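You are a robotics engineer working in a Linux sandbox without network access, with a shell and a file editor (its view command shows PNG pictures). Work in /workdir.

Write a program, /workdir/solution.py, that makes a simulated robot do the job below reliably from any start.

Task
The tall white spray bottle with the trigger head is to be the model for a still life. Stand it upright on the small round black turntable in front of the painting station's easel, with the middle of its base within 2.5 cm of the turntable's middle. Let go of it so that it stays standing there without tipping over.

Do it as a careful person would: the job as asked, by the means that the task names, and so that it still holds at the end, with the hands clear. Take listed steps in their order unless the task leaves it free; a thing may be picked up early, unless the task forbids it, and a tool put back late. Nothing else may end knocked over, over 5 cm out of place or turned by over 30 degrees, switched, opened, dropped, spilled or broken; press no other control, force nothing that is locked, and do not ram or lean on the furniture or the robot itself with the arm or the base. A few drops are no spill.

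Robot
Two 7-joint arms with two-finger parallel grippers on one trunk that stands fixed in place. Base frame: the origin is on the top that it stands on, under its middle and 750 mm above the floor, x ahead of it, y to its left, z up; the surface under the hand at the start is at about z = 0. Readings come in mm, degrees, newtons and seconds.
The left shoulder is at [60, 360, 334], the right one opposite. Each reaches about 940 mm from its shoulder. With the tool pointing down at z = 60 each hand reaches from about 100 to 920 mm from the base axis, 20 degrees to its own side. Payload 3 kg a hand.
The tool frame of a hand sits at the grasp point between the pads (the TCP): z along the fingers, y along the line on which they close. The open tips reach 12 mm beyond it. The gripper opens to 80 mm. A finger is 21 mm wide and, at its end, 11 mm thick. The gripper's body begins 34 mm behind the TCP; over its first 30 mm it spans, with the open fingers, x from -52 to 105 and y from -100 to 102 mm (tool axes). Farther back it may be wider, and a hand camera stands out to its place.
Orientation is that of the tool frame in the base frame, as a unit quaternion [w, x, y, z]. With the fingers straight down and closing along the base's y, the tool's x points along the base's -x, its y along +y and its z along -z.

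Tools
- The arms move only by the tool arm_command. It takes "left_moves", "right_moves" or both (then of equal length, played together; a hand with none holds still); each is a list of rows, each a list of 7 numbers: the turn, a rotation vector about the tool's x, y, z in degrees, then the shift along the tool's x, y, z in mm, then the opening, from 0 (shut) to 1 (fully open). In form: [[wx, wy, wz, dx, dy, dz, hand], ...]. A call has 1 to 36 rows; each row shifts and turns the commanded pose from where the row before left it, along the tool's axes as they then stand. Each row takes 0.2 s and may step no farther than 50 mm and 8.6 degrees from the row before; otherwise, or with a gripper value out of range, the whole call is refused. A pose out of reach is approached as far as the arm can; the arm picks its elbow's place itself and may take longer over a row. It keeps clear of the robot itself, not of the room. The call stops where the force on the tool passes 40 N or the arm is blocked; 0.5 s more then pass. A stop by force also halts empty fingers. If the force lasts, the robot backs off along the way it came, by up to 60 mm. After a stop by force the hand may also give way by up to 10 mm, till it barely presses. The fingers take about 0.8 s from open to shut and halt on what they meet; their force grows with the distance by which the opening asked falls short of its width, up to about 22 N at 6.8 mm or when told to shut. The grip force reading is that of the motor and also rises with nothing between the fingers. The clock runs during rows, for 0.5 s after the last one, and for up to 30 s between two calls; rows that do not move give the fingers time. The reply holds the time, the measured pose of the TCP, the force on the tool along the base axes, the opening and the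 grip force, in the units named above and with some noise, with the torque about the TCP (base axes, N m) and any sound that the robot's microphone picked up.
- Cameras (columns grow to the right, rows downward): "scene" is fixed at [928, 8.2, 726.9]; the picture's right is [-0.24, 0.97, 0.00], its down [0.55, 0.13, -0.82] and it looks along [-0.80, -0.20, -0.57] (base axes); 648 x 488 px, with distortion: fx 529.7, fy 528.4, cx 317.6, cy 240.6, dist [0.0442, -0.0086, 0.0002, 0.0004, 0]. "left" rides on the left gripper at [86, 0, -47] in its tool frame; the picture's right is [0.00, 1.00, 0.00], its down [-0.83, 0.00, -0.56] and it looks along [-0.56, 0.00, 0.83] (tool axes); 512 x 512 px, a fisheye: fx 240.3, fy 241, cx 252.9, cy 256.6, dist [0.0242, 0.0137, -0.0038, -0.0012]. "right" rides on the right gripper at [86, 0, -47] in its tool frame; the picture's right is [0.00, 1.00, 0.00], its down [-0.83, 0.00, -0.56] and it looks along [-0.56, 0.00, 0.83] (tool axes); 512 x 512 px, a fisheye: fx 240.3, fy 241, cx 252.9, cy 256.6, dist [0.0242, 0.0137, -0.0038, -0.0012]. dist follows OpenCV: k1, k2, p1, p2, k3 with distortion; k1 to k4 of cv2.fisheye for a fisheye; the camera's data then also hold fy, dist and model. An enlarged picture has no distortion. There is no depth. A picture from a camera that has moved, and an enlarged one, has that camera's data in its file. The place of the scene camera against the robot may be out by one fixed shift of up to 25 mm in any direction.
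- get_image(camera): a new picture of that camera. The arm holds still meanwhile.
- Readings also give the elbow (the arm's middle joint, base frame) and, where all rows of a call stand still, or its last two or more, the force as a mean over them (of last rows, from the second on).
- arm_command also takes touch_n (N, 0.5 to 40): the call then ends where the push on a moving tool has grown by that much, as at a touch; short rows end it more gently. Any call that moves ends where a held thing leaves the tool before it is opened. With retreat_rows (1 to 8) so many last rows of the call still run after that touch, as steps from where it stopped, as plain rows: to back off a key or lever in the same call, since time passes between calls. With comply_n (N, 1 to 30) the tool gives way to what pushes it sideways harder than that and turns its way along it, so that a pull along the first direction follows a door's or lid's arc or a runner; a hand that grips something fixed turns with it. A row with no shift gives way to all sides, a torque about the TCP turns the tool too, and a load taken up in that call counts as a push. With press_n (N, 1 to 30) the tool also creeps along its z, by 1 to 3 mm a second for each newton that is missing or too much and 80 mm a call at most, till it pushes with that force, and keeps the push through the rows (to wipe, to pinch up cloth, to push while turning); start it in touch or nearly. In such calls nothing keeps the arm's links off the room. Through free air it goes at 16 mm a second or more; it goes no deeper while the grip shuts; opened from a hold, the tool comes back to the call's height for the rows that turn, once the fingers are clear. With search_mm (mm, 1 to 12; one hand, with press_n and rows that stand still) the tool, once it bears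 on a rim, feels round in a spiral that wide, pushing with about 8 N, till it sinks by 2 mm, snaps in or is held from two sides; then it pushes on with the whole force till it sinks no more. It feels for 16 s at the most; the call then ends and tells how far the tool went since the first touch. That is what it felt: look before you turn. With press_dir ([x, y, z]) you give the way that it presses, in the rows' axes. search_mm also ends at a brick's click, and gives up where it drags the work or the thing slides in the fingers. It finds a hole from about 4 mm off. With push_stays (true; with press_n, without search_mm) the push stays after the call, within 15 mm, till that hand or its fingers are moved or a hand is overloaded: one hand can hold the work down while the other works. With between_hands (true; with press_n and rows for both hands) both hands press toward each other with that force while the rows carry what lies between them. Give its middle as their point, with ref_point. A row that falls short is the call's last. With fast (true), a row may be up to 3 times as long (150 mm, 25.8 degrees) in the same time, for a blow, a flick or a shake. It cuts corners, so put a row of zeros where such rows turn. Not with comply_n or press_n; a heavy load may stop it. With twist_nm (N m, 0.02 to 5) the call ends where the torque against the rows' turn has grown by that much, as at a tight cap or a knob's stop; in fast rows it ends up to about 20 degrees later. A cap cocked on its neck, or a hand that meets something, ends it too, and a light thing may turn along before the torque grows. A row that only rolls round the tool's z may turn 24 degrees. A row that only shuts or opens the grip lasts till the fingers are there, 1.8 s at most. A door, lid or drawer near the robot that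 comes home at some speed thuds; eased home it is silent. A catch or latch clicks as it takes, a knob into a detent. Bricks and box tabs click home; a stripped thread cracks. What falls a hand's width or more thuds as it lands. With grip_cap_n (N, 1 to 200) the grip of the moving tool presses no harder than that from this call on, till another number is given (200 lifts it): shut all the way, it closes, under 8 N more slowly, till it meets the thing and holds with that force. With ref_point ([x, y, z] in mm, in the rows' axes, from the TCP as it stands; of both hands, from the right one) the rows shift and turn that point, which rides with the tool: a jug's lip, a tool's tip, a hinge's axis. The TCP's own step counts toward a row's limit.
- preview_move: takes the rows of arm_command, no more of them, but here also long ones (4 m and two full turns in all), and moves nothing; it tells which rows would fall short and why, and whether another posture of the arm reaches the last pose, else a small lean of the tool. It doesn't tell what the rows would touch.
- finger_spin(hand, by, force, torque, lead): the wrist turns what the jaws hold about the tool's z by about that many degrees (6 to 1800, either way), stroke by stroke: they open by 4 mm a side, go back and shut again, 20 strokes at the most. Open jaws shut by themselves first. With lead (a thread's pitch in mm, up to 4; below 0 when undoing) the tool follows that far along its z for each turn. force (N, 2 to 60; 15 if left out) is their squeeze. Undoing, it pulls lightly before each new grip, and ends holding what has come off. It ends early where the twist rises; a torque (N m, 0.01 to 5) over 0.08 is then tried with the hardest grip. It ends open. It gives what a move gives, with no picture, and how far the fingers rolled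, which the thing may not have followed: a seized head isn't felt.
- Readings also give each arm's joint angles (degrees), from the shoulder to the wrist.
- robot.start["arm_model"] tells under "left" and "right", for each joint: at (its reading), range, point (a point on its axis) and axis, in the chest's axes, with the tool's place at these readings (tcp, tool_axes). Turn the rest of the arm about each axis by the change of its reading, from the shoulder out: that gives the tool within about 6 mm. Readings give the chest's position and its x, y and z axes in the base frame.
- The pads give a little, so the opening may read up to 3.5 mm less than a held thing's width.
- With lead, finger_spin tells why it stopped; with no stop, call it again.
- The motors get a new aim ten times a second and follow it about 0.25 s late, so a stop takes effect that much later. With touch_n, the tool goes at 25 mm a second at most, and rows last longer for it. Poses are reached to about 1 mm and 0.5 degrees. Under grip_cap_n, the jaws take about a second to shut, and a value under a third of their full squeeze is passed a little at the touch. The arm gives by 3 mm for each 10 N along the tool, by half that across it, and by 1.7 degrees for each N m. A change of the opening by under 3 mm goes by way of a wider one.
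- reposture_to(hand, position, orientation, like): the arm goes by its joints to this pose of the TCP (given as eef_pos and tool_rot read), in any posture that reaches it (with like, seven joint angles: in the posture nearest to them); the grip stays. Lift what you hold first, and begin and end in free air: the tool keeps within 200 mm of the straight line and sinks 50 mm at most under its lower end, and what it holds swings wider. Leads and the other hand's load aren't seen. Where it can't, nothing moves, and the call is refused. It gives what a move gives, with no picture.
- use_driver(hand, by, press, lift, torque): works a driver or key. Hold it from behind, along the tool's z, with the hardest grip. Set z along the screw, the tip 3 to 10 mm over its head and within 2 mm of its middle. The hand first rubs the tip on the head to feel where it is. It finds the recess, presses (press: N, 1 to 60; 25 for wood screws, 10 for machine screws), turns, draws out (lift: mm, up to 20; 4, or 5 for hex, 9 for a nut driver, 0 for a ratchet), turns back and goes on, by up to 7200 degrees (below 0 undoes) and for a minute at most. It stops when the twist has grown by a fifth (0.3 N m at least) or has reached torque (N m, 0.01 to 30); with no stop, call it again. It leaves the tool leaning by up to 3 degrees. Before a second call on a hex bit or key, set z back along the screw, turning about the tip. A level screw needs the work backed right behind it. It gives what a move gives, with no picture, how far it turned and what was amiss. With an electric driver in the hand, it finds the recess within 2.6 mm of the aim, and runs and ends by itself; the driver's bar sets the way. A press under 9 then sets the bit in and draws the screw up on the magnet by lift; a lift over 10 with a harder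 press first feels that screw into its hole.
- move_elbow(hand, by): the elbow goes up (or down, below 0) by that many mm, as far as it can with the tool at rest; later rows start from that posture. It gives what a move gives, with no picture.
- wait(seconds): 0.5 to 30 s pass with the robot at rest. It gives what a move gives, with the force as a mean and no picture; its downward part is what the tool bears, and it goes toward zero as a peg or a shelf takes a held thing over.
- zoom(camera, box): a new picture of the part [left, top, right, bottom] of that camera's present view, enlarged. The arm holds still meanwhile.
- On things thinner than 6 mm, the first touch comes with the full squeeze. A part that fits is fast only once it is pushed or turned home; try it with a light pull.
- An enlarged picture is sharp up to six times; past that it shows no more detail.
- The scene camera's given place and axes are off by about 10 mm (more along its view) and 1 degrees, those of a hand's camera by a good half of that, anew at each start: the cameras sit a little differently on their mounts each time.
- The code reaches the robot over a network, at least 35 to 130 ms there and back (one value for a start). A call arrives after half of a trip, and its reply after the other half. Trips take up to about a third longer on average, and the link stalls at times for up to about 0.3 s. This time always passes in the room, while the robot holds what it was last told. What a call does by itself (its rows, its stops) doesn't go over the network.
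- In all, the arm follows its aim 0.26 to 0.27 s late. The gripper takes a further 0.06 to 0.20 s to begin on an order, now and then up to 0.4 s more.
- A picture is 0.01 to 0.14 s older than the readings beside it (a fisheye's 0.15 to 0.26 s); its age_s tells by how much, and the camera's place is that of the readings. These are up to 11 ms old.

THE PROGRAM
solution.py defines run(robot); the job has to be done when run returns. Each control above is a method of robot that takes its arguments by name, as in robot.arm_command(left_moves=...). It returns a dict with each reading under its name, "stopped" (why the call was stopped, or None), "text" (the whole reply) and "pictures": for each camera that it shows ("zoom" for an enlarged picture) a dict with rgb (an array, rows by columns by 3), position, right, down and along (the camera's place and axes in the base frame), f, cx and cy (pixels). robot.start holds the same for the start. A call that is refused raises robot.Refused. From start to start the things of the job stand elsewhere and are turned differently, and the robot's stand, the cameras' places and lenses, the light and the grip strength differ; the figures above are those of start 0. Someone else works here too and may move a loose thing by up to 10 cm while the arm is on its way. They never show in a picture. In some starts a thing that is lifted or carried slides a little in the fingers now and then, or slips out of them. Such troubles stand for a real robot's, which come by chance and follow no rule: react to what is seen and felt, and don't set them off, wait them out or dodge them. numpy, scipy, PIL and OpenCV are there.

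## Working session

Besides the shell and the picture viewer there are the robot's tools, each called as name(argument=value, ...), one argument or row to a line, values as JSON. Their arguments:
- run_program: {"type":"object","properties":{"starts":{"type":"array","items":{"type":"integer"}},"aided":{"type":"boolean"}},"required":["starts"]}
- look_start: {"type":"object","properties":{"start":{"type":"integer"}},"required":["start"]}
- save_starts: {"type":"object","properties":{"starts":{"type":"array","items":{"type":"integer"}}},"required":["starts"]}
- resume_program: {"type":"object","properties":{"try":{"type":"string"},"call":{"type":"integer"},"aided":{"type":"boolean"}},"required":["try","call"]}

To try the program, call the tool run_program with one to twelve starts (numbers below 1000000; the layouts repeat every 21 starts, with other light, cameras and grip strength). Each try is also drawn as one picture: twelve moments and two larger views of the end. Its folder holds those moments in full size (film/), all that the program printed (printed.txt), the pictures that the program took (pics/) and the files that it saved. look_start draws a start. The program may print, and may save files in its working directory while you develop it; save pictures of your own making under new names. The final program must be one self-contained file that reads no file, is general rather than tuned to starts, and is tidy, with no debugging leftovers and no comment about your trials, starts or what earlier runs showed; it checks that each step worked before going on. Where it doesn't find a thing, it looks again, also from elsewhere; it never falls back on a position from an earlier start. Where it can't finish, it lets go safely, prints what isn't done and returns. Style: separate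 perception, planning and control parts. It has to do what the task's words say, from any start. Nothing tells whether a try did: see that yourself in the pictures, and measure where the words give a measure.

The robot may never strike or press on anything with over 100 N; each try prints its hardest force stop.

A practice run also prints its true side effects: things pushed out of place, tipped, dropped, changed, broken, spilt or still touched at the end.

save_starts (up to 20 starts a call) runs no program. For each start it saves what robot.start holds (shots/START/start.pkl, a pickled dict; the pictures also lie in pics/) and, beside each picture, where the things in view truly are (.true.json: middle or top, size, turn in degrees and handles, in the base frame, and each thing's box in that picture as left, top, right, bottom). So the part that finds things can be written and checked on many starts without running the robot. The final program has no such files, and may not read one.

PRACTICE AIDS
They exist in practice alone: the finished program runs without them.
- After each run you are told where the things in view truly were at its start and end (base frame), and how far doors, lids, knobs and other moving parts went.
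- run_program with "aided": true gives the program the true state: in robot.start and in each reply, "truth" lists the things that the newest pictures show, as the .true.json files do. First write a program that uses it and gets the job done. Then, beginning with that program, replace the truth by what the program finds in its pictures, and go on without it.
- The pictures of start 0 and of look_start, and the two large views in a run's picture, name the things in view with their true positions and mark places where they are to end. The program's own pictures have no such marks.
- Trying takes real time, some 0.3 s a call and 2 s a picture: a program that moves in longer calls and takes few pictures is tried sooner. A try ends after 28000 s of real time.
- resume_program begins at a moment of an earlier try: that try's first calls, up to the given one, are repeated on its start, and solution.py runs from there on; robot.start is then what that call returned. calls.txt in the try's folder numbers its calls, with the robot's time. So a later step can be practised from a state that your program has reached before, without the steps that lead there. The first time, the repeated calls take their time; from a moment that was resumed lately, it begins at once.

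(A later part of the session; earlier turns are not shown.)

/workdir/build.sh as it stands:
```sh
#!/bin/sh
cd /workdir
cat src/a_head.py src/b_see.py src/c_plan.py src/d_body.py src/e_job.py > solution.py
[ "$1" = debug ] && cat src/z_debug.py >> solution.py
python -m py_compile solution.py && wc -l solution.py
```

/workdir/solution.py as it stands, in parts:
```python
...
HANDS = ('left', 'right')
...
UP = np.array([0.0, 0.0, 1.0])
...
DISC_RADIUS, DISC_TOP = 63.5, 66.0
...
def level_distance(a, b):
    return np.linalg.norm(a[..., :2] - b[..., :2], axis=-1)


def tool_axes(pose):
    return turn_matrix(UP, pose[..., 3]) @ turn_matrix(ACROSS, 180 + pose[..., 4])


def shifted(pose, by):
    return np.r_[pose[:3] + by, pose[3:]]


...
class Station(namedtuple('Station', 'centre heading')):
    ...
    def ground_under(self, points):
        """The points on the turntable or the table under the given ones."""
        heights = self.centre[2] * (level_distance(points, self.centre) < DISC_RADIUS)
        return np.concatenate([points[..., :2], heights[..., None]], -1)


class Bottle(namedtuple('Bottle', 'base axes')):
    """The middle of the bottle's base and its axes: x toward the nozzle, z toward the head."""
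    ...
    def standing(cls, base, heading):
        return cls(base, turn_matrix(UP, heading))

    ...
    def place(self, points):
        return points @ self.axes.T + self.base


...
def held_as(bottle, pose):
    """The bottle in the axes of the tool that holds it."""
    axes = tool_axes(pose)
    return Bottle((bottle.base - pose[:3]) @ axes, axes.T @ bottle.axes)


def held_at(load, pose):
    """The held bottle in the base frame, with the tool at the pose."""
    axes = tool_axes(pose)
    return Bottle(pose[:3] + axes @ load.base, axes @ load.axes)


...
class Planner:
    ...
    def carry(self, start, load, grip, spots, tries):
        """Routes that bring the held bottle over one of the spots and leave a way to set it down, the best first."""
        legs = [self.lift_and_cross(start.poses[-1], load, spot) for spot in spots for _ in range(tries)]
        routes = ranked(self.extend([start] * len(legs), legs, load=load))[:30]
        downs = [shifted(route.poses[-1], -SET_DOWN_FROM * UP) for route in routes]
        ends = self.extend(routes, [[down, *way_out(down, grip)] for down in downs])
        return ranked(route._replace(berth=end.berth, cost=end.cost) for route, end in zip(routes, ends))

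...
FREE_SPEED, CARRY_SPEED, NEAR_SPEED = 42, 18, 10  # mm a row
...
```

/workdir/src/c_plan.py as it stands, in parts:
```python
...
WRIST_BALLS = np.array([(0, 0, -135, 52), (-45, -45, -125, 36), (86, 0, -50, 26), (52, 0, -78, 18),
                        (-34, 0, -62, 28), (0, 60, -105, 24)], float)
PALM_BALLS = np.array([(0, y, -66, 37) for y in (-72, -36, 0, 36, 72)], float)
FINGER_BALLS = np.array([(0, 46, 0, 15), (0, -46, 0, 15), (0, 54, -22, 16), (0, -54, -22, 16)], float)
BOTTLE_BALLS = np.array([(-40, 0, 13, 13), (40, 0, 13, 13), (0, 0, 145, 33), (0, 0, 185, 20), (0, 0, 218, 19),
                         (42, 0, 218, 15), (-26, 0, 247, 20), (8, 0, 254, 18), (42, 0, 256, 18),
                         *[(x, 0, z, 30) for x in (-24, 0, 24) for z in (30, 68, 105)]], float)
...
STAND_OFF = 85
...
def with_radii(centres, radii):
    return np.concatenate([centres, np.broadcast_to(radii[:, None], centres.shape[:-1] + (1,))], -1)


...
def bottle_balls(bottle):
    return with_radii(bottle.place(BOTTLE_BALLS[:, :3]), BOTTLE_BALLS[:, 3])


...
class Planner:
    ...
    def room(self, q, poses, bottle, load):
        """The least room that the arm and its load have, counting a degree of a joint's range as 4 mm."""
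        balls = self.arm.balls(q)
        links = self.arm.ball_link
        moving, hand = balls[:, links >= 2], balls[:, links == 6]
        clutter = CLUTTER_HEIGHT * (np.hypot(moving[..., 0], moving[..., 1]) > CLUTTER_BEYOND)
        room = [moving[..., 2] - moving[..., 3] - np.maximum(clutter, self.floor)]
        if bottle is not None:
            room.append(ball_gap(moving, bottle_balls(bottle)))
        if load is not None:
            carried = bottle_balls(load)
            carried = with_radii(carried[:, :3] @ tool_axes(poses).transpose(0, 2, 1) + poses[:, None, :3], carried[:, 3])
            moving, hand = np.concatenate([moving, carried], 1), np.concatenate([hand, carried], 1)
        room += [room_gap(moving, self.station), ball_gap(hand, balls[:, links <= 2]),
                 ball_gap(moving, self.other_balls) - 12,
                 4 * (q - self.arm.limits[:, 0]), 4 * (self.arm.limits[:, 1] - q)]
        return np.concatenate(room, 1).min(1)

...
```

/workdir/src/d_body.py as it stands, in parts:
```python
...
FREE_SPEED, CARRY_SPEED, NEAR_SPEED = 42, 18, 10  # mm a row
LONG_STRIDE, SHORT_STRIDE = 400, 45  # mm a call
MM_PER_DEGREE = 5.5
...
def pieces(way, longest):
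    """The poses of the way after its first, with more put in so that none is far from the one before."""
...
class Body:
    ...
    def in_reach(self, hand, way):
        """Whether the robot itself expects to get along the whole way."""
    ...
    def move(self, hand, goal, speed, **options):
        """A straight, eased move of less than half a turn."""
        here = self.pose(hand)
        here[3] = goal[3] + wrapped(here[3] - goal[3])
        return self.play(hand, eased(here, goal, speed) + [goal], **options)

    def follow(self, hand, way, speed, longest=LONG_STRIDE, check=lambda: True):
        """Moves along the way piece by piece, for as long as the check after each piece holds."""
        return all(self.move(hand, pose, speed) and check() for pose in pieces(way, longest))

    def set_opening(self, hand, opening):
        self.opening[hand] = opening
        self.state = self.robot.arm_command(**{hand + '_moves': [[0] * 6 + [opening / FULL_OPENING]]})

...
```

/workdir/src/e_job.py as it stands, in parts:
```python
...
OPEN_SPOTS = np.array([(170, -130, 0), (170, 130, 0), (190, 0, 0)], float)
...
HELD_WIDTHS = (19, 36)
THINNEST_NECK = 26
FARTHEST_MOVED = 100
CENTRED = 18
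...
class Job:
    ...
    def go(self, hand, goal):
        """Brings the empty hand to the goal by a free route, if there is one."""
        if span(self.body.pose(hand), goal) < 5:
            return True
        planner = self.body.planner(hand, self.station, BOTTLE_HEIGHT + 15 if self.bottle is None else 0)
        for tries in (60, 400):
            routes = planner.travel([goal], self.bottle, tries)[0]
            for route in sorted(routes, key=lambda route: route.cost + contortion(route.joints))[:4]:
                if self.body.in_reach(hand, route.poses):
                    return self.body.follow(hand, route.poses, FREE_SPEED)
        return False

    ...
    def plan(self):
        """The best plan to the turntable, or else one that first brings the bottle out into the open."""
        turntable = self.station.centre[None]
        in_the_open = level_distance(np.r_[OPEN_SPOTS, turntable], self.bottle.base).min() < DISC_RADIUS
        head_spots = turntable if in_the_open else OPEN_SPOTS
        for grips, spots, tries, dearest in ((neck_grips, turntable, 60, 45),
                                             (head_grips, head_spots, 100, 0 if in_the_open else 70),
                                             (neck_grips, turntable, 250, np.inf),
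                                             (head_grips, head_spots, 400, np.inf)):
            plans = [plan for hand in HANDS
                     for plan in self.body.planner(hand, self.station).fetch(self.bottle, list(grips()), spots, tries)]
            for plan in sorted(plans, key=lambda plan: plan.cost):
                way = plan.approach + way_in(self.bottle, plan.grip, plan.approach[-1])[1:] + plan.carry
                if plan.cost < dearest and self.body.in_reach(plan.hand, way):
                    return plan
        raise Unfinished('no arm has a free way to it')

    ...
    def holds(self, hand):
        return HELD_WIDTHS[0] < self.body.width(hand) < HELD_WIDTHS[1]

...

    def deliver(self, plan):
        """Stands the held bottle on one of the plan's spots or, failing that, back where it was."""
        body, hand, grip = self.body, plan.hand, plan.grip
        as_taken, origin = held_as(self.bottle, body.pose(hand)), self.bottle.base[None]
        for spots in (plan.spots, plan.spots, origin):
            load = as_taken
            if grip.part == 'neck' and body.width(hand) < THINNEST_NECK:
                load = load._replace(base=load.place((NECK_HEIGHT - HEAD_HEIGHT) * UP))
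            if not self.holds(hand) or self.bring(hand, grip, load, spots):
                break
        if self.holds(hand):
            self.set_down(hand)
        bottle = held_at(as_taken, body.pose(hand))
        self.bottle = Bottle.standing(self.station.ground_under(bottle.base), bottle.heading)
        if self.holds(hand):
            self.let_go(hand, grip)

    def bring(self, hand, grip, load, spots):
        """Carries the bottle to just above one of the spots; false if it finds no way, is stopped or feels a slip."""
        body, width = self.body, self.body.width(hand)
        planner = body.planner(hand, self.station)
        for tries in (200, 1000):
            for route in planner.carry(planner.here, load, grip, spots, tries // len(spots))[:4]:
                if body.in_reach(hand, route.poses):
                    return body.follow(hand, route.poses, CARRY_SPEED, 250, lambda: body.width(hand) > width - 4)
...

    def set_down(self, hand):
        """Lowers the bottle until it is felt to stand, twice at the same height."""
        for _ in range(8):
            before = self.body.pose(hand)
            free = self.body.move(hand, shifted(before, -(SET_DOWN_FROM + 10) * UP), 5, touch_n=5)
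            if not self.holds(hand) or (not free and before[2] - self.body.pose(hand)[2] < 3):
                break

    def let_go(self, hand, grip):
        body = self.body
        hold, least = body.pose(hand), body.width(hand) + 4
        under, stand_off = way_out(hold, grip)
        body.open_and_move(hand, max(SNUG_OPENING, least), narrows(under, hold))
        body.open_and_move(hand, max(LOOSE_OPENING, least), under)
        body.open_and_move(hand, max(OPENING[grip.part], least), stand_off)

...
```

```bash
cd /workdir && python - <<'EOF'
p='src/e_job.py'; s=open(p).read()
s=s.replace("THINNEST_NECK = 26\n","")
old=s[s.index("    def deliver(self, plan):"):s.index("    def set_down(self, hand):")]
new='''    def deliver(self, plan):
        """Stands the held bottle on one of the plan's spots or, failing that, back where it was."""
        hand, load = plan.hand, held_as(self.bottle, self.body.pose(plan.hand))
        for spots in (plan.spots, plan.spots, self.bottle.base[None]):
            if not self.holds(hand) or self.bring(hand, plan.grip, load, spots):
                break
        if self.holds(hand):
            self.set_down(hand)
        bottle = held_at(load, self.body.pose(hand))
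        self.bottle = Bottle.standing(self.station.ground_under(bottle.base), bottle.heading)
        if self.holds(hand):
            self.let_go(hand, plan.grip)

    def bring(self, hand, grip, load, spots):
        """Carries the bottle to just above one of the spots; false if it finds no way, is stopped or loses it."""
        planner = self.body.planner(hand, self.station)
        for tries in (200, 1000):
            for route in planner.carry(planner.here, load, grip, spots, tries // len(spots))[:4]:
                if self.body.in_reach(hand, route.poses):
                    return all(self.body.move(hand, pose, CARRY_SPEED) and self.holds(hand)
                               for pose in pieces(route.poses, CARRY_STRIDE))
        return False

'''
s=s.replace(old,new)
old=s[s.index("        turntable = self.station.centre[None]"):s.index("            plans = [plan for hand in HANDS")]
new='''        turntable = self.station.centre[None]
        choices = [(neck_grips, turntable, 60, 45), (head_grips, OPEN_SPOTS, 100, 70),
                   (neck_grips, turntable, 250, np.inf), (head_grips, OPEN_SPOTS, 400, np.inf)]
        if level_distance(np.r_[OPEN_SPOTS, turntable], self.bottle.base).min() < DISC_RADIUS:
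            choices = [*choices[::2], (head_grips, turntable, 400, np.inf)]
        for grips, spots, tries, dearest in choices:
'''
s=s.replace(old,new)
s=s.replace("self.body.follow(hand, route.poses, FREE_SPEED)","self.body.follow(hand, route.poses)")
open(p,'w').write(s)
p='src/d_body.py'; s=open(p).read()
old=s[s.index("    def follow(self"):s.index("    def set_opening(")]
new='''    def follow(self, hand, way):
        return all(self.move(hand, pose, FREE_SPEED) for pose in pieces(way, LONG_STRIDE))

'''
s=s.replace(old,new)
s=s.replace("LONG_STRIDE, SHORT_STRIDE = 400, 45  # mm a call","LONG_STRIDE, CARRY_STRIDE, SHORT_STRIDE = 400, 250, 45  # mm a call")
open(p,'w').write(s)
EOF
./build.sh && sed -n '/^# -* control/,$p' solution.py; awk 'length>120' solution.py; python -m pyflakes solution.py 2>&1 | head
```

```text
1078 solution.py
# ---------------------------------------------------------------- control

MAX_ROWS = 36
FULL_OPENING = 80
FREE_SPEED, CARRY_SPEED, NEAR_SPEED = 42, 18, 10  # mm a row
LONG_STRIDE, CARRY_STRIDE, SHORT_STRIDE = 400, 250, 45  # mm a call
MM_PER_DEGREE = 5.5


def span(a, b):
    return max(np.linalg.norm(b[:3] - a[:3]), MM_PER_DEGREE * np.linalg.norm(b[3:] - a[3:]))


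def pieces(way, longest):
    """The poses of the way after its first, with more put in so that none is far from the one before."""
    poses = []
    for a, b in zip(way, way[1:]):
        count = int(np.ceil((span(a, b) - 0.1) / longest))
        poses += [a + (b - a) * (i + 1) / count for i in range(count)]
    return poses


def eased(a, b, speed):
    """Poses from a to b, one a row, starting and ending slowly."""
    for count in itertools.count(1):
        rows = np.arange(count)
        steps = np.minimum(np.minimum(rows + 1, count - rows) / 3.5, 1)
        if steps.sum() * speed >= span(a, b):
            return [a + (b - a) * share for share in steps.cumsum() / steps.sum()]


class Body:
    """The two arms: their latest readings, their pictures and the moves that they make."""

    def __init__(self, robot):
        self.robot = robot
        self.state = robot.start
        self.arms = {hand: Arm(robot.start, hand) for hand in HANDS}
        self.opening = {hand: FULL_OPENING for hand in HANDS}
        self.commanded = {hand: self.measured(hand) for hand in HANDS}
        self.random = np.random.default_rng(0)

    def measured(self, hand):
        w, x, y, z = self.state[hand + '_tool_rot']
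        return np.array(self.state[hand + '_eef_pos']), Rotation.from_quat([x, y, z, w]).as_matrix()

    def pose(self, hand):
        position, axes = self.commanded[hand]
        return np.r_[position, np.degrees([np.arctan2(-axes[0, 1], axes[1, 1]), np.arctan2(axes[2, 0], -axes[2, 2])])]

    def width(self, hand):
        return self.state[hand + '_grip_width']

    def balls(self, hand):
        return self.arms[hand].balls(np.array([self.state[hand + '_joint angles']]))[0]

    def picture(self, hand):
        return self.robot.get_image(camera=hand)['pictures'][hand]

    def blockers(self, hand):
        """Balls round all of the robot that may stand in the way of this hand's camera."""
        position, axes = self.measured(hand)
        fingers = FINGER_BALLS.copy()
        fingers[:, 1] -= np.sign(fingers[:, 1]) * (FULL_OPENING - self.width(hand)) / 2
        gripper = np.r_[PALM_BALLS, fingers]
        gripper[:, :3] = gripper[:, :3] @ axes.T + position
        pole = [(*(POLE_AXIS * length), POLE_RADIUS) for length in range(110, 1100, 25)]
        arm = self.balls(hand)[self.arms[hand].ball_link < 6]
        return np.concatenate([gripper, pole, arm, self.balls(OTHER[hand])]) + [0, 0, 0, 4]

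    def planner(self, hand, station, floor=0):
        return Planner(self.arms[hand], self.state[hand + '_joint angles'], self.pose(hand),
                       self.balls(OTHER[hand]), station, floor, self.random)

    def rows(self, hand, poses):
        position, axes = self.commanded[hand]
        rows = []
        for pose in poses:
            goal = tool_axes(pose)
            turn = Rotation.from_matrix(axes.T @ goal).as_rotvec(degrees=True)
            rows.append([*turn.tolist(), *((pose[:3] - position) @ axes).tolist(), self.opening[hand] / FULL_OPENING])
            position, axes = pose[:3], goal
        return {hand + '_moves': rows}

    def in_reach(self, hand, way):
        """Whether the robot itself expects to get along the whole way."""
        length = sum(span(a, b) for a, b in zip(way, way[1:]))
        poses = pieces(way, max(length / (MAX_ROWS - len(way)), 20))
        try:
            return not poses or 'fall short' not in self.robot.preview_move(**self.rows(hand, poses))['text']
        except self.robot.Refused:
            return False

    def play(self, hand, poses, **options):
        """Sends one row for each pose; false if the hand did not get to the last."""
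        try:
            self.state = self.robot.arm_command(**self.rows(hand, poses), **options)
        except self.robot.Refused:
            return False
        arrived = not self.state['stopped'] and np.linalg.norm(self.measured(hand)[0] - poses[-1][:3]) < 12
        self.commanded[hand] = (poses[-1][:3], tool_axes(poses[-1])) if arrived else self.measured(hand)
        return arrived

    def move(self, hand, goal, speed, **options):
        """A straight, eased move of less than half a turn."""
        here = self.pose(hand)
        here[3] = goal[3] + wrapped(here[3] - goal[3])
        return self.play(hand, eased(here, goal, speed) + [goal], **options)

    def follow(self, hand, way):
        return all(self.move(hand, pose, FREE_SPEED) for pose in pieces(way, LONG_STRIDE))

    def set_opening(self, hand, opening):
        self.opening[hand] = opening
        self.state = self.robot.arm_command(**{hand + '_moves': [[0] * 6 + [opening / FULL_OPENING]]})

    def open_and_move(self, hand, opening, goal):
        self.set_opening(hand, opening)
        return self.move(hand, goal, NEAR_SPEED)


# Poses of the left hand; those of the right are their mirror images.
WATCH_POSE = (270, 330, 540, -65, -10)
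LOOKOUTS = [(320, 230, 560, -100, -20), (200, 160, 540, -10, 20)]
# Two looks at the turntable that show a camera's error of place, each with stand-ins, in the station's axes.
CALIBRATION_LOOKS = [[(-110, 170, 250, 45, 10), (-180, 110, 280, 30, 0), (-200, 20, 300, 10, 0)],
                     [(-120, -20, 280, -60, 0), (-90, 60, 290, -80, 0), (-180, 30, 300, -40, 0)]]
OPEN_SPOTS = np.array([(170, -130, 0), (170, 130, 0), (190, 0, 0)], float)

OPENING = {'neck': 58, 'head': 66}
LOOSE_OPENING, SNUG_OPENING = 46, 35
HELD_WIDTHS = (19, 36)
FARTHEST_MOVED = 100
CENTRED = 18
ATTEMPTS = 10


class Unfinished(Exception):
    """Says why the job cannot be finished."""


def contortion(joints):
    """A cost for postures with the elbow swung far round, which leave few ways on."""
    return (abs(joints[0]) + abs(joints[2])) / 15


class Job:
    """The steps of the job, with what is known so far of the station and the bottle."""

    def __init__(self, robot):
        self.body = Body(robot)
        self.eyes = Eyes(self.body)
        self.station = None
        self.bottle = None

    def run(self):
        self.raise_hands()
        self.survey_station()
        self.locate_bottle()
        for _ in range(ATTEMPTS):
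            if self.bottle_is_placed():
                break
            plan = self.plan()
            if self.take(plan):
                self.deliver(plan)
            self.withdraw()
            self.locate_bottle()
        if not self.bottle_is_placed():
            raise Unfinished(f'it is still not there after {ATTEMPTS} attempts')

    def bottle_is_placed(self):
        return level_distance(self.bottle.base, self.station.centre) < CENTRED

    def go(self, hand, goal):
        """Brings the empty hand to the goal by a free route, if there is one."""
        if span(self.body.pose(hand), goal) < 5:
            return True
        planner = self.body.planner(hand, self.station, BOTTLE_HEIGHT + 15 if self.bottle is None else 0)
        for tries in (60, 400):
            routes = planner.travel([goal], self.bottle, tries)[0]
            for route in sorted(routes, key=lambda route: route.cost + contortion(route.joints))[:4]:
                if self.body.in_reach(hand, route.poses):
                    return self.body.follow(hand, route.poses)
        return False

    def stand_back(self):
        """Brings both hands to their watch poses, first the one that is farther out on its own side."""
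        waiting = sorted(HANDS, key=lambda hand: -SIDE[hand] * self.body.pose(hand)[1])
        for hand in 2 * waiting:
            self.go(hand, mirrored(WATCH_POSE, hand))

    def raise_hands(self):
        for hand in HANDS:
            pose = self.body.pose(hand)
            self.body.move(hand, shifted(pose, max(WATCH_POSE[2] - pose[2], 0) * UP), FREE_SPEED)
        self.stand_back()

    def search(self, find, name):
        """What find makes of the views, with more of them taken from elsewhere until it finds the thing."""
        for _ in range(2):
            if not self.eyes.views:
                self.eyes.look()
            found = find(self.eyes.views)
            for lookout, hand in itertools.product(LOOKOUTS, HANDS):
                if found is None and self.go(hand, mirrored(lookout, hand)):
                    self.eyes.look([hand])
                    found = find(self.eyes.views)
                    self.go(hand, mirrored(WATCH_POSE, hand))
            if found is not None:
                return found
            self.eyes.forget()
        raise Unfinished(f'no camera shows {name}')

    def survey_station(self):
        """Finds the station, and corrects the hand cameras by close looks at its turntable."""
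        for _ in range(3):
            self.eyes.forget()
            self.station = self.search(find_station, 'the turntable')
            for hand in HANDS:
                for looks in CALIBRATION_LOOKS:
                    if any(self.go(hand, self.station.pose(mirrored(look, hand))) for look in looks):
                        self.eyes.look([hand])
                self.go(hand, mirrored(WATCH_POSE, hand))
            if self.eyes.calibrate():
                self.station = find_station(self.eyes.views) or self.station
                return
        raise Unfinished('the cameras do not agree on where the turntable is')

    def locate_bottle(self):
        self.bottle = self.search(lambda views: find_bottle(views, self.station), 'it standing')

    def plan(self):
        """The best plan to the turntable, or else one that first brings the bottle out into the open."""
        turntable = self.station.centre[None]
        choices = [(neck_grips, turntable, 60, 45), (head_grips, OPEN_SPOTS, 100, 70),
                   (neck_grips, turntable, 250, np.inf), (head_grips, OPEN_SPOTS, 400, np.inf)]
        if level_distance(np.r_[OPEN_SPOTS, turntable], self.bottle.base).min() < DISC_RADIUS:
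            choices = [*choices[::2], (head_grips, turntable, 400, np.inf)]
        for grips, spots, tries, dearest in choices:
            plans = [plan for hand in HANDS
                     for plan in self.body.planner(hand, self.station).fetch(self.bottle, list(grips()), spots, tries)]
            for plan in sorted(plans, key=lambda plan: plan.cost):
                way = plan.approach + way_in(self.bottle, plan.grip, plan.approach[-1])[1:] + plan.carry
                if plan.cost < dearest and self.body.in_reach(plan.hand, way):
                    return plan
        raise Unfinished('no arm has a free way to it')

    def gap_to_bottle(self, hand):
        forearm = self.body.balls(hand)[self.body.arms[hand].ball_link >= 4]
        return ball_gap(forearm, bottle_balls(self.bottle)).min()

    def bottle_stays(self, hand):
        """False if the hand has come near the bottle and new pictures speak against its still being there."""
        if self.gap_to_bottle(hand) > 2 * FARTHEST_MOVED:
            return True
        agreement = matches(self.eyes.look(), self.bottle, blur=5)
        return not len(agreement) or agreement.max() > FAIR_MATCH

    def close_in(self, hand, way, speed):
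        """Follows the way, in short strides wherever someone may have put the bottle; false if it has been moved."""
        for here, goal in zip(way, way[1:]):
            while span(here, goal) > 0.5:
                stride = np.clip(self.gap_to_bottle(hand) - FARTHEST_MOVED, SHORT_STRIDE, LONG_STRIDE)
                here = pieces([here, goal], stride)[0]
                if not (self.body.move(hand, here, speed) and self.bottle_stays(hand)):
                    return False
        return True

    def holds(self, hand):
        return HELD_WIDTHS[0] < self.body.width(hand) < HELD_WIDTHS[1]

    def take(self, plan):
        """Grips the bottle, watching it on the way; where that fails, the hand ends empty and clear of it."""
        body, hand, grip = self.body, plan.hand, plan.grip
        body.opening[hand] = OPENING[grip.part]
        if not self.close_in(hand, plan.approach, FREE_SPEED):
            return False
        self.bottle = fit_bottle(self.eyes.views, self.bottle)
        stand_off, under, hold = way_in(self.bottle, grip, body.pose(hand))
        if not self.close_in(hand, [body.pose(hand), stand_off, under], NEAR_SPEED):
            body.move(hand, stand_off, NEAR_SPEED)
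            return False
        if (body.open_and_move(hand, LOOSE_OPENING, narrows(under, hold))
                and body.open_and_move(hand, SNUG_OPENING, hold)):
            body.set_opening(hand, 0)
            if self.holds(hand):
                return True
        self.let_go(hand, grip)
        return False

    def deliver(self, plan):
        """Stands the held bottle on one of the plan's spots or, failing that, back where it was."""
        hand, load = plan.hand, held_as(self.bottle, self.body.pose(plan.hand))
        for spots in (plan.spots, plan.spots, self.bottle.base[None]):
            if not self.holds(hand) or self.bring(hand, plan.grip, load, spots):
                break
        if self.holds(hand):
            self.set_down(hand)
        bottle = held_at(load, self.body.pose(hand))
        self.bottle = Bottle.standing(self.station.ground_under(bottle.base), bottle.heading)
        if self.holds(hand):
            self.let_go(hand, plan.grip)

    def bring(self, hand, grip, load, spots):
        """Carries the bottle to just above one of the spots; false if it finds no way, is stopped or loses it."""
        planner = self.body.planner(hand, self.station)
        for tries in (200, 1000):
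            for route in planner.carry(planner.here, load, grip, spots, tries // len(spots))[:4]:
                if self.body.in_reach(hand, route.poses):
                    return all(self.body.move(hand, pose, CARRY_SPEED) and self.holds(hand)
                               for pose in pieces(route.poses, CARRY_STRIDE))
        return False

    def set_down(self, hand):
        """Lowers the bottle until it is felt to stand, twice at the same height."""
        for _ in range(8):
            before = self.body.pose(hand)
            free = self.body.move(hand, shifted(before, -(SET_DOWN_FROM + 10) * UP), 5, touch_n=5)
            if not self.holds(hand) or (not free and before[2] - self.body.pose(hand)[2] < 3):
                break

    def let_go(self, hand, grip):
        body = self.body
        hold, least = body.pose(hand), body.width(hand) + 4
        under, stand_off = way_out(hold, grip)
        body.open_and_move(hand, max(SNUG_OPENING, least), narrows(under, hold))
        body.open_and_move(hand, max(LOOSE_OPENING, least), under)
        body.open_and_move(hand, max(OPENING[grip.part], least), stand_off)

    def withdraw(self):
        """Takes the hands away, round the bottle where it now is."""
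        views = self.eyes.look()
        seen = likeliest_bottle(views, self.station, self.bottle.base, 150)
        if evidence(views, seen) > max(evidence(views, self.bottle), GOOD_MATCH - POOR_MATCH):
            self.bottle = seen
        self.stand_back()
        self.eyes.forget()


def run(robot):
    try:
        Job(robot).run()
    except Unfinished as reason:
        print(f'Not done: the spray bottle does not stand in the middle of the turntable; {reason}.')
    else:
        print('Done: the spray bottle stands in the middle of the turntable.')
        balls += [(6, *(self.tcp + self.tool @ (mirror * b[:3])), b[3]) for b in (*WRIST_BALLS, *PALM_BALLS, *FINGER_BALLS)]
            carried = with_radii(carried[:, :3] @ tool_axes(poses).transpose(0, 2, 1) + poses[:, None, :3], carried[:, 3])
python3.13: No module named pyflakes
```

```bash
cd /workdir && python - <<'EOF'
p='src/e_job.py'; s=open(p).read()
s=s.replace("""        if self.holds(hand):
            self.let_go(hand, plan.grip)
""","""        if self.holds(hand):
            self.let_go(hand, plan.grip)
        else:
            self.body.move(hand, shifted(self.body.pose(hand), STAND_OFF / 2 * UP), NEAR_SPEED)
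""")
s=s.replace("""    def let_go(self, hand, grip):
        body = self.body
""","""    def let_go(self, hand, grip):
        \"\"\"Opens the fingers step by step on the way out, so that they catch on no part of the bottle.\"\"\"
        body = self.body
""")
s=s.replace("""    def plan(self):
        \"\"\"The best plan""","""    def plan(self):
        \"\"\"The best plan""")
open(p,'w').write(s)
p='src/c_plan.py'; s=open(p).read()
s=s.replace("""        balls += [(6, *(self.tcp + self.tool @ (mirror * b[:3])), b[3]) for b in (*WRIST_BALLS, *PALM_BALLS, *FINGER_BALLS)]
""","""        balls += [(6, *(self.tcp + self.tool @ (mirror * b[:3])), b[3])
                  for b in (*WRIST_BALLS, *PALM_BALLS, *FINGER_BALLS)]
""")
s=s.replace("""            carried = bottle_balls(load)
            carried = with_radii(carried[:, :3] @ tool_axes(poses).transpose(0, 2, 1) + poses[:, None, :3], carried[:, 3])
""","""            centres = load.place(BOTTLE_BALLS[:, :3]) @ tool_axes(poses).transpose(0, 2, 1) + poses[:, None, :3]
            carried = with_radii(centres, BOTTLE_BALLS[:, 3])
""")
open(p,'w').write(s)
EOF
./build.sh; awk 'length>120' solution.py; cat mc_plan.py | head -50; python - <<'EOF'
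import ast,re
src=open('/workdir/solution.py').read()
t=ast.parse(src)
names=set()
for n in ast.walk(t):
    if isinstance(n,(ast.FunctionDef,ast.ClassDef)): names.add(n.name)
for n in t.body:
    if isinstance(n,ast.Assign):
        for x in ast.walk(n.targets[0]):
            if isinstance(x,ast.Name): names.add(x.id)
print([n for n in names if len(re.findall(r'\b'+n+r'\b',src))<2])
EOF
```

```text
1082 solution.py
exec(open('lib.py').read())
from tools_sheet import things
D=pickle.load(open('runs/014_start47/log.pkl','rb'))
class Fake:
    Refused=KeyError
    start=dict(D['start'])
def job_for(layout):
    T=things(layout); j=Job(Fake()); j.body.state=D['log'][0]['state']
    j.body.commanded={h:j.body.measured(h) for h in HANDS}; j.body.in_reach=lambda *a:True
    j.station=Station(np.array(T['turntable']['top'],float),T['canvas panel']['yaw']+90)
    return j
B=[(332,-429),(13,-149),(186,-259),(35,143),(-14,-183),(214,130),(213,-240),(108,-57),(144,-27),(57,-149),(102,-56),(-19,-190),(172,-138),(83,-177),(-109,-79),(41,-183),(110,-88),(131,-33),(109,-43),(247,-320),(170,11)]
if __name__=='__main__':
    rng=np.random.default_rng(int(sys.argv[1]))
    for k in range(int(sys.argv[2])):
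        layout=k%21; j=job_for(layout)
        while True:
            b=Bottle.standing(np.r_[B[layout],0]+heading_vector(rng.uniform(0,360))*rng.uniform(30,100),(90 if layout else 135)+rng.normal(0,20))
            if room_gap(bottle_balls(b),j.station).min()>5 and b.base[0]>-125 and ball_gap(bottle_balls(b),np.r_[j.body.balls('left'),j.body.balls('right')]).min()>5: break
        j.bottle=b; t=time.time()
        try: p=j.plan(); r=f'{p.hand} {p.grip.part} {p.grip.turn} {p.grip.tilt} cost {p.cost:.0f} rise {max(q[2] for q in p.carry)-p.grip.point[2]:.0f}'
        except Unfinished: r='FAIL'
        print(layout,b.base[:2].round(),round(b.heading),r,round(time.time()-t),flush=True)
[]
```

run_program(
  starts=[84,85,86,87,88,89,90,91,92,93,94,95],
)

```text
start 84: the program ran to its end; ended at 195 s after 128 calls; force stops 0; side effects: none; picture: runs/027_start84/film.png
truly, at the start (base frame, mm): spray bottle middle [332.0, -429.0, 135.0], turned -45.0 degrees; turntable top [225.0, 109.0, 65.0], turned -45.0 degrees; spray bottle trigger middle [306.0, -404.0, 225.0], turned to -0.0 degrees (shut 0.0, open 20.0); black selector knob middle [518.0, 181.0, 320.0], turned to 160.0 degrees (shut 0.0, open 280.0); mode switch middle [495.0, 165.0, 162.0], turned to 22.0 degrees (shut -22.0, open 22.0); white jog knob middle [481.0, 163.0, 118.0], turned to -0.0 degrees (shut -90.0, open 90.0); red start button middle [511.0, 172.0, 111.0], slid to -0.0 (shut 0.0, open 3.0); paint brush middle [533.0, 0.0, 3.0], turned 63.0 degrees; canvas panel middle [393.0, 211.0, 220.0], turned -60.0 degrees; motor power switch middle [482.0, 165.0, 97.0], slid to 5.0 (shut 0.0, open 5.0); rinse glass middle [324.0, -63.0, 29.0], turned -60.0 degrees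; painting station middle [354.0, 132.0, 182.0], turned -60.0 degrees
truly, at the end (base frame, mm): spray bottle middle [226.0, 111.0, 200.0], turned -124.0 degrees; turntable top [225.0, 109.0, 65.0], turned -46.0 degrees; spray bottle trigger middle [246.0, 141.0, 290.0], turned to -0.0 degrees (shut 0.0, open 20.0); canvas panel middle [393.0, 211.0, 220.0], turned -60.0 degrees; black selector knob middle [518.0, 181.0, 320.0], turned to 160.0 degrees (shut 0.0, open 280.0)
truly, parts that move: spray bottle trigger turns from 0 (shut) to 20 (open) degrees: -0 at the start, -0 to -0 on the way, -0 at the end; black selector knob turns from 0 (shut) to 280 (open) degrees: 160 at the start, 160 to 160 on the way, 160 at the end; mode switch turns from -22 (shut) to 22 (open) degrees: 22 at the start, 22 to 22 on the way, 22 at the end; white jog knob turns from -90 (shut) to 90 (open) degrees: -0 at the start, -0 to -0 on the way, 0 at the end; red start button slides from 0 (shut) to 3 (open) mm: -0 at the start, -0 to -0 on the way, -0 at the end; motor power switch slides from 0 (shut) to 5 (open) mm: 5 at the start, 5 to 5 on the way, 5 at the end; black turntable turns from 0 (shut) to 360 (open) degrees: -0 at the start, -0.7 to -0 on the way, -0.6 at the end
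Done: the spray bottle stands in the middle of the turntable.

start 85: the program ran to its end; ended at 277 s after 204 calls; force stops 0; side effects: none; picture: runs/027_start85/film.png
truly, at the start (base frame, mm): spray bottle middle [13.0, -149.0, 135.0], turned -90.0 degrees; turntable top [436.0, -82.0, 65.0], turned -90.0 degrees; canvas panel middle [627.0, -129.0, 220.0], turned -105.0 degrees; black selector knob middle [694.0, -239.0, 320.0], turned to 160.0 degrees (shut 0.0, open 280.0); painting station middle [544.0, -158.0, 182.0], turned -105.0 degrees; white jog knob middle [655.0, -225.0, 118.0], turned to -0.0 degrees (shut -90.0, open 90.0); black turntable middle [436.0, -82.0, 63.0], turned to -0.0 degrees (shut 0.0, open 360.0); red start button middle [682.0, -240.0, 111.0], slid to -0.0 (shut 0.0, open 3.0); rinse glass middle [385.0, -274.0, 29.0], turned -105.0 degrees
truly, at the end (base frame, mm): spray bottle middle [441.0, -81.0, 200.0], turned -177.0 degrees; turntable top [436.0, -82.0, 65.0], turned -86.0 degrees; spray bottle trigger middle [478.0, -79.0, 290.0], turned to -0.0 degrees (shut 0.0, open 20.0)
truly, parts that move: black selector knob turns from 0 (shut) to 280 (open) degrees: 160 at the start, 160 to 160 on the way, 160 at the end; white jog knob turns from -90 (shut) to 90 (open) degrees: -0 at the start, -0 to -0 on the way, -0 at the end; black turntable turns from 0 (shut) to 360 (open) degrees: -0 at the start, -0 to 3.9 on the way, 3.9 at the end; red start button slides from 0 (shut) to 3 (open) mm: -0 at the start, -0 to -0 on the way, -0 at the end; spray bottle trigger turns from 0 (shut) to 20 (open) degrees: -0 at the start, -0 to 1.8 on the way, -0 at the end
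Done: the spray bottle stands in the middle of the turntable.

start 86: the program ran to its end; ended at 162 s after 124 calls; force stops 0; side effects: none; picture: runs/027_start86/film.png
truly, at the start (base frame, mm): spray bottle middle [186.0, -259.0, 135.0], turned -90.0 degrees; turntable top [436.0, 168.0, 65.0], turned -90.0 degrees; canvas panel middle [627.0, 121.0, 220.0], turned -105.0 degrees; black selector knob middle [694.0, 11.0, 320.0], turned to 160.0 degrees (shut 0.0, open 280.0); painting station middle [544.0, 92.0, 182.0], turned -105.0 degrees; white jog knob middle [655.0, 25.0, 118.0], turned to -0.0 degrees (shut -90.0, open 90.0); black turntable middle [436.0, 168.0, 63.0], turned to -0.0 degrees (shut 0.0, open 360.0); red start button middle [682.0, 10.0, 111.0], slid to -0.0 (shut 0.0, open 3.0); spray bottle trigger middle [186.0, -223.0, 225.0], turned to -0.0 degrees (shut 0.0, open 20.0); paint brush middle [577.0, -127.0, 3.0], turned 18.0 degrees; rinse glass middle [385.0, -24.0, 29.0], turned -105.0 degrees
truly, at the end (base frame, mm): spray bottle middle [439.0, 176.0, 200.0], turned 173.0 degrees; turntable top [436.0, 168.0, 65.0], turned -95.0 degrees; spray bottle trigger middle [475.0, 172.0, 290.0], turned to -0.0 degrees (shut 0.0, open 20.0)
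truly, parts that move: black selector knob turns from 0 (shut) to 280 (open) degrees: 160 at the start, 160 to 160 on the way, 160 at the end; white jog knob turns from -90 (shut) to 90 (open) degrees: -0 at the start, -0 to -0 on the way, -0 at the end; black turntable turns from 0 (shut) to 360 (open) degrees: -0 at the start, -5.1 to -0 on the way, -5.1 at the end; red start button slides from 0 (shut) to 3 (open) mm: -0 at the start, -0 to -0 on the way, -0 at the end; spray bottle trigger turns from 0 (shut) to 20 (open) degrees: -0 at the start, -0 to -0 on the way, -0 at the end
Done: the spray bottle stands in the middle of the turntable.

start 87: the program ran to its end; ended at 167 s after 115 calls; force stops 0; side effects: none; picture: runs/027_start87/film.png
truly, at the start (base frame, mm): spray bottle middle [35.0, 143.0, 135.0], turned -90.0 degrees; turntable top [436.0, 218.0, 65.0], turned -90.0 degrees; canvas panel middle [627.0, 171.0, 220.0], turned -105.0 degrees; red start button middle [682.0, 60.0, 111.0], slid to -0.0 (shut 0.0, open 3.0); painting station middle [544.0, 142.0, 182.0], turned -105.0 degrees; black turntable middle [436.0, 218.0, 63.0], turned to -0.0 degrees (shut 0.0, open 360.0); paint brush middle [577.0, -77.0, 3.0], turned 18.0 degrees; rinse glass middle [385.0, 26.0, 29.0], turned -105.0 degrees
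truly, at the end (base frame, mm): spray bottle middle [435.0, 218.0, 200.0], turned -174.0 degrees; turntable top [436.0, 218.0, 65.0], turned -89.0 degrees; spray bottle trigger middle [472.0, 222.0, 290.0], turned to -0.0 degrees (shut 0.0, open 20.0)
truly, parts that move: red start button slides from 0 (shut) to 3 (open) mm: -0 at the start, -0 to -0 on the way, -0 at the end; black turntable turns from 0 (shut) to 360 (open) degrees: -0 at the start, -0 to 0.7 on the way, 0.5 at the end; spray bottle trigger turns from 0 (shut) to 20 (open) degrees: -0 at the start, -0 to -0 on the way, -0 at the end
Done: the spray bottle stands in the middle of the turntable.

start 88: the program ran to its end; ended at 350 s after 265 calls; force stops 0; side effects: none; picture: runs/027_start88/film.png
truly, at the start (base frame, mm): spray bottle middle [-14.0, -183.0, 135.0], turned -90.0 degrees; turntable top [436.0, 168.0, 65.0], turned -90.0 degrees; canvas panel middle [627.0, 121.0, 220.0], turned -105.0 degrees; black selector knob middle [694.0, 11.0, 320.0], turned to 160.0 degrees (shut 0.0, open 280.0); painting station middle [544.0, 92.0, 182.0], turned -105.0 degrees; black turntable middle [436.0, 168.0, 63.0], turned to -0.0 degrees (shut 0.0, open 360.0); rinse glass middle [385.0, -24.0, 29.0], turned -105.0 degrees; paint brush middle [577.0, -127.0, 3.0], turned 18.0 degrees
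truly, at the end (base frame, mm): spray bottle middle [437.0, 170.0, 200.0], turned -173.0 degrees; turntable top [436.0, 168.0, 65.0], turned -90.0 degrees; spray bottle trigger middle [473.0, 174.0, 290.0], turned to -0.0 degrees (shut 0.0, open 20.0)
truly, parts that move: black selector knob turns from 0 (shut) to 280 (open) degrees: 160 at the start, 160 to 160 on the way, 160 at the end; black turntable turns from 0 (shut) to 360 (open) degrees: -0 at the start, -0.3 to 1 on the way, 0.3 at the end; spray bottle trigger turns from 0 (shut) to 20 (open) degrees: -0 at the start, -0 to -0 on the way, -0 at the end
Done: the spray bottle stands in the middle of the turntable.

start 89: the program ran to its end; ended at 159 s after 103 calls; force stops 0; side effects: none; picture: runs/027_start89/film.png
truly, at the start (base frame, mm): spray bottle middle [214.0, 130.0, 135.0], turned -90.0 degrees; turntable top [436.0, 168.0, 65.0], turned -90.0 degrees; canvas panel middle [627.0, 121.0, 220.0], turned -105.0 degrees; painting station middle [544.0, 92.0, 182.0], turned -105.0 degrees; black turntable middle [436.0, 168.0, 63.0], turned to -0.0 degrees (shut 0.0, open 360.0); paint brush middle [577.0, -127.0, 3.0], turned 18.0 degrees; rinse glass middle [385.0, -24.0, 29.0], turned -105.0 degrees; spray bottle trigger middle [214.0, 167.0, 225.0], turned to -0.0 degrees (shut 0.0, open 20.0)
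truly, at the end (base frame, mm): spray bottle middle [437.0, 170.0, 200.0], turned -152.0 degrees; turntable top [436.0, 168.0, 65.0], turned -91.0 degrees; spray bottle trigger middle [470.0, 187.0, 290.0], turned to -0.0 degrees (shut 0.0, open 20.0)
truly, parts that move: black turntable turns from 0 (shut) to 360 (open) degrees: -0 at the start, -0.8 to 0.2 on the way, -0.8 at the end; spray bottle trigger turns from 0 (shut) to 20 (open) degrees: -0 at the start, -0 to -0 on the way, -0 at the end
Done: the spray bottle stands in the middle of the turntable.

start 90: the program ran to its end; ended at 167 s after 128 calls; force stops 0; side effects: none; picture: runs/027_start90/film.png
truly, at the start (base frame, mm): spray bottle middle [213.0, -240.0, 135.0], turned -90.0 degrees; turntable top [436.0, 118.0, 65.0], turned -90.0 degrees; canvas panel middle [627.0, 71.0, 220.0], turned -105.0 degrees; black selector knob middle [694.0, -39.0, 320.0], turned to 160.0 degrees (shut 0.0, open 280.0); painting station middle [544.0, 42.0, 182.0], turned -105.0 degrees; white jog knob middle [655.0, -25.0, 118.0], turned to -0.0 degrees (shut -90.0, open 90.0); spray bottle trigger middle [213.0, -203.0, 225.0], turned to -0.0 degrees (shut 0.0, open 20.0); red start button middle [682.0, -40.0, 111.0], slid to -0.0 (shut 0.0, open 3.0); black turntable middle [436.0, 118.0, 63.0], turned to -0.0 degrees (shut 0.0, open 360.0); paint brush middle [577.0, -177.0, 3.0], turned 18.0 degrees; rinse glass middle [385.0, -74.0, 29.0], turned -105.0 degrees
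truly, at the end (base frame, mm): spray bottle middle [440.0, 116.0, 200.0], turned 178.0 degrees; turntable top [436.0, 118.0, 65.0], turned -91.0 degrees; spray bottle trigger middle [477.0, 115.0, 290.0], turned to -0.0 degrees (shut 0.0, open 20.0)
truly, parts that move: black selector knob turns from 0 (shut) to 280 (open) degrees: 160 at the start, 160 to 160 on the way, 160 at the end; white jog knob turns from -90 (shut) to 90 (open) degrees: -0 at the start, -0 to -0 on the way, -0 at the end; spray bottle trigger turns from 0 (shut) to 20 (open) degrees: -0 at the start, -0 to -0 on the way, -0 at the end; red start button slides from 0 (shut) to 3 (open) mm: -0 at the start, -0 to -0 on the way, -0 at the end; black turntable turns from 0 (shut) to 360 (open) degrees: -0 at the start, -0.6 to -0 on the way, -0.6 at the end
Done: the spray bottle stands in the middle of the turntable.

start 91: the program ran to its end; ended at 166 s after 108 calls; force stops 0; side effects: none; picture: runs/027_start91/film.png
truly, at the start (base frame, mm): spray bottle middle [108.0, -57.0, 135.0], turned -90.0 degrees; turntable top [436.0, 168.0, 65.0], turned -90.0 degrees; black selector knob middle [694.0, 11.0, 320.0], turned to 160.0 degrees (shut 0.0, open 280.0); canvas panel middle [627.0, 121.0, 220.0], turned -105.0 degrees; black turntable middle [436.0, 168.0, 63.0], turned to -0.0 degrees (shut 0.0, open 360.0); red start button middle [682.0, 10.0, 111.0], slid to -0.0 (shut 0.0, open 3.0); white jog knob middle [655.0, 25.0, 118.0], turned to -0.0 degrees (shut -90.0, open 90.0); painting station middle [544.0, 92.0, 182.0], turned -105.0 degrees; paint brush middle [577.0, -127.0, 3.0], turned 18.0 degrees
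truly, at the end (base frame, mm): spray bottle middle [433.0, 168.0, 200.0], turned 9.0 degrees; turntable top [436.0, 168.0, 65.0], turned -90.0 degrees; spray bottle trigger middle [397.0, 163.0, 290.0], turned to -0.0 degrees (shut 0.0, open 20.0)
truly, parts that move: black selector knob turns from 0 (shut) to 280 (open) degrees: 160 at the start, 160 to 160 on the way, 160 at the end; black turntable turns from 0 (shut) to 360 (open) degrees: -0 at the start, -0 to 0.2 on the way, 0.2 at the end; red start button slides from 0 (shut) to 3 (open) mm: -0 at the start, -0 to -0 on the way, -0 at the end; white jog knob turns from -90 (shut) to 90 (open) degrees: -0 at the start, -0 to -0 on the way, -0 at the end; spray bottle trigger turns from 0 (shut) to 20 (open) degrees: -0 at the start, -0 to -0 on the way, -0 at the end
Done: the spray bottle stands in the middle of the turntable.

start 92: the program ran to its end; ended at 167 s after 112 calls; force stops 0; side effects: none; picture: runs/027_start92/film.png
truly, at the start (base frame, mm): spray bottle middle [144.0, -26.0, 135.0], turned -90.0 degrees; turntable top [436.0, 118.0, 65.0], turned -90.0 degrees; black selector knob middle [694.0, -39.0, 320.0], turned to 160.0 degrees (shut 0.0, open 280.0); canvas panel middle [627.0, 71.0, 220.0], turned -105.0 degrees; white jog knob middle [655.0, -25.0, 118.0], turned to -0.0 degrees (shut -90.0, open 90.0); red start button middle [682.0, -40.0, 111.0], slid to -0.0 (shut 0.0, open 3.0); painting station middle [544.0, 42.0, 182.0], turned -105.0 degrees; paint brush middle [577.0, -177.0, 3.0], turned 18.0 degrees; rinse glass middle [385.0, -74.0, 29.0], turned -105.0 degrees; black turntable middle [436.0, 118.0, 63.0], turned to -0.0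 degrees (shut 0.0, open 360.0); spray bottle trigger middle [144.0, 10.0, 225.0], turned to -0.0 degrees (shut 0.0, open 20.0)
truly, at the end (base frame, mm): spray bottle middle [437.0, 117.0, 200.0], turned -168.0 degrees; turntable top [436.0, 118.0, 65.0], turned -89.0 degrees; spray bottle trigger middle [473.0, 125.0, 290.0], turned to -0.0 degrees (shut 0.0, open 20.0)
truly, parts that move: black selector knob turns from 0 (shut) to 280 (open) degrees: 160 at the start, 160 to 160 on the way, 160 at the end; white jog knob turns from -90 (shut) to 90 (open) degrees: -0 at the start, -0 to -0 on the way, 0 at the end; red start button slides from 0 (shut) to 3 (open) mm: -0 at the start, -0 to -0 on the way, -0 at the end; black turntable turns from 0 (shut) to 360 (open) degrees: -0 at the start, -0 to 0.6 on the way, 0.6 at the end; spray bottle trigger turns from 0 (shut) to 20 (open) degrees: -0 at the start, -0 to -0 on the way, -0 at the end
Done: the spray bottle stands in the middle of the turntable.

start 93: the program ran to its end; ended at 160 s after 118 calls; force stops 0; side effects: none; picture: runs/027_start93/film.png
truly, at the start (base frame, mm): spray bottle middle [57.0, -149.0, 135.0], turned -90.0 degrees; turntable top [436.0, 18.0, 65.0], turned -90.0 degrees; canvas panel middle [627.0, -29.0, 220.0], turned -105.0 degrees; black selector knob middle [694.0, -139.0, 320.0], turned to 160.0 degrees (shut 0.0, open 280.0); painting station middle [544.0, -58.0, 182.0], turned -105.0 degrees; black turntable middle [436.0, 18.0, 63.0], turned to -0.0 degrees (shut 0.0, open 360.0); white jog knob middle [655.0, -125.0, 118.0], turned to -0.0 degrees (shut -90.0, open 90.0); rinse glass middle [385.0, -174.0, 29.0], turned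 -105.0 degrees; paint brush middle [577.0, -277.0, 3.0], turned 18.0 degrees
truly, at the end (base frame, mm): spray bottle middle [438.0, 17.0, 200.0], turned 164.0 degrees; turntable top [436.0, 18.0, 65.0], turned -90.0 degrees
truly, parts that move: black selector knob turns from 0 (shut) to 280 (open) degrees: 160 at the start, 160 to 160 on the way, 160 at the end; black turntable turns from 0 (shut) to 360 (open) degrees: -0 at the start, -0.1 to 0.5 on the way, 0.5 at the end; white jog knob turns from -90 (shut) to 90 (open) degrees: -0 at the start, -0 to -0 on the way, -0 at the end; spray bottle trigger turns from 0 (shut) to 20 (open) degrees: -0 at the start, -0 to -0 on the way, -0 at the end
Done: the spray bottle stands in the middle of the turntable.

start 94: the program ran to its end; ended at 165 s after 108 calls; force stops 0; side effects: none; picture: runs/027_start94/film.png
truly, at the start (base frame, mm): spray bottle middle [102.0, -56.0, 135.0], turned -90.0 degrees; turntable top [436.0, 18.0, 65.0], turned -90.0 degrees; canvas panel middle [627.0, -29.0, 220.0], turned -105.0 degrees; painting station middle [544.0, -58.0, 182.0], turned -105.0 degrees; white jog knob middle [655.0, -125.0, 118.0], turned to -0.0 degrees (shut -90.0, open 90.0); red start button middle [682.0, -140.0, 111.0], slid to -0.0 (shut 0.0, open 3.0); black turntable middle [436.0, 18.0, 63.0], turned to -0.0 degrees (shut 0.0, open 360.0); paint brush middle [577.0, -277.0, 3.0], turned 18.0 degrees; rinse glass middle [385.0, -174.0, 29.0], turned -105.0 degrees
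truly, at the end (base frame, mm): spray bottle middle [433.0, 19.0, 200.0], turned 14.0 degrees; turntable top [436.0, 18.0, 65.0], turned -90.0 degrees; spray bottle trigger middle [398.0, 10.0, 290.0], turned to -0.0 degrees (shut 0.0, open 20.0)
truly, parts that move: white jog knob turns from -90 (shut) to 90 (open) degrees: -0 at the start, -0 to -0 on the way, 0 at the end; red start button slides from 0 (shut) to 3 (open) mm: -0 at the start, -0 to -0 on the way, -0 at the end; black turntable turns from 0 (shut) to 360 (open) degrees: -0 at the start, -0 to 0.7 on the way, 0.3 at the end; spray bottle trigger turns from 0 (shut) to 20 (open) degrees: -0 at the start, -0 to -0 on the way, -0 at the end; black selector knob turns from 0 (shut) to 280 (open) degrees: 160 at the start, 160 to 160 on the way, 160 at the end
Done: the spray bottle stands in the middle of the turntable.

start 95: the program ran to its end; ended at 273 s after 205 calls; force stops 0; side effects: none; picture: runs/027_start95/film.png
truly, at the start (base frame, mm): spray bottle middle [-19.0, -190.0, 135.0], turned -90.0 degrees; turntable top [436.0, 118.0, 65.0], turned -90.0 degrees; black selector knob middle [694.0, -39.0, 320.0], turned to 160.0 degrees (shut 0.0, open 280.0); canvas panel middle [627.0, 71.0, 220.0], turned -105.0 degrees; white jog knob middle [655.0, -25.0, 118.0], turned to -0.0 degrees (shut -90.0, open 90.0); red start button middle [682.0, -40.0, 111.0], slid to -0.0 (shut 0.0, open 3.0); painting station middle [544.0, 42.0, 182.0], turned -105.0 degrees; paint brush middle [577.0, -177.0, 3.0], turned 18.0 degrees; black turntable middle [436.0, 118.0, 63.0], turned to -0.0 degrees (shut 0.0, open 360.0); rinse glass middle [385.0, -74.0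, 29.0], turned -105.0 degrees
truly, at the end (base frame, mm): spray bottle middle [435.0, 119.0, 200.0], turned -174.0 degrees; turntable top [436.0, 118.0, 65.0], turned -93.0 degrees; spray bottle trigger middle [471.0, 123.0, 290.0], turned to -0.0 degrees (shut 0.0, open 20.0)
truly, parts that move: black selector knob turns from 0 (shut) to 280 (open) degrees: 160 at the start, 160 to 160 on the way, 160 at the end; white jog knob turns from -90 (shut) to 90 (open) degrees: -0 at the start, -0 to -0 on the way, -0 at the end; red start button slides from 0 (shut) to 3 (open) mm: -0 at the start, -0 to -0 on the way, -0 at the end; black turntable turns from 0 (shut) to 360 (open) degrees: -0 at the start, -2.7 to 1.5 on the way, -2.7 at the end; spray bottle trigger turns from 0 (shut) to 20 (open) degrees: -0 at the start, -0 to -0 on the way, -0 at the end
Done: the spray bottle stands in the middle of the turntable.
```

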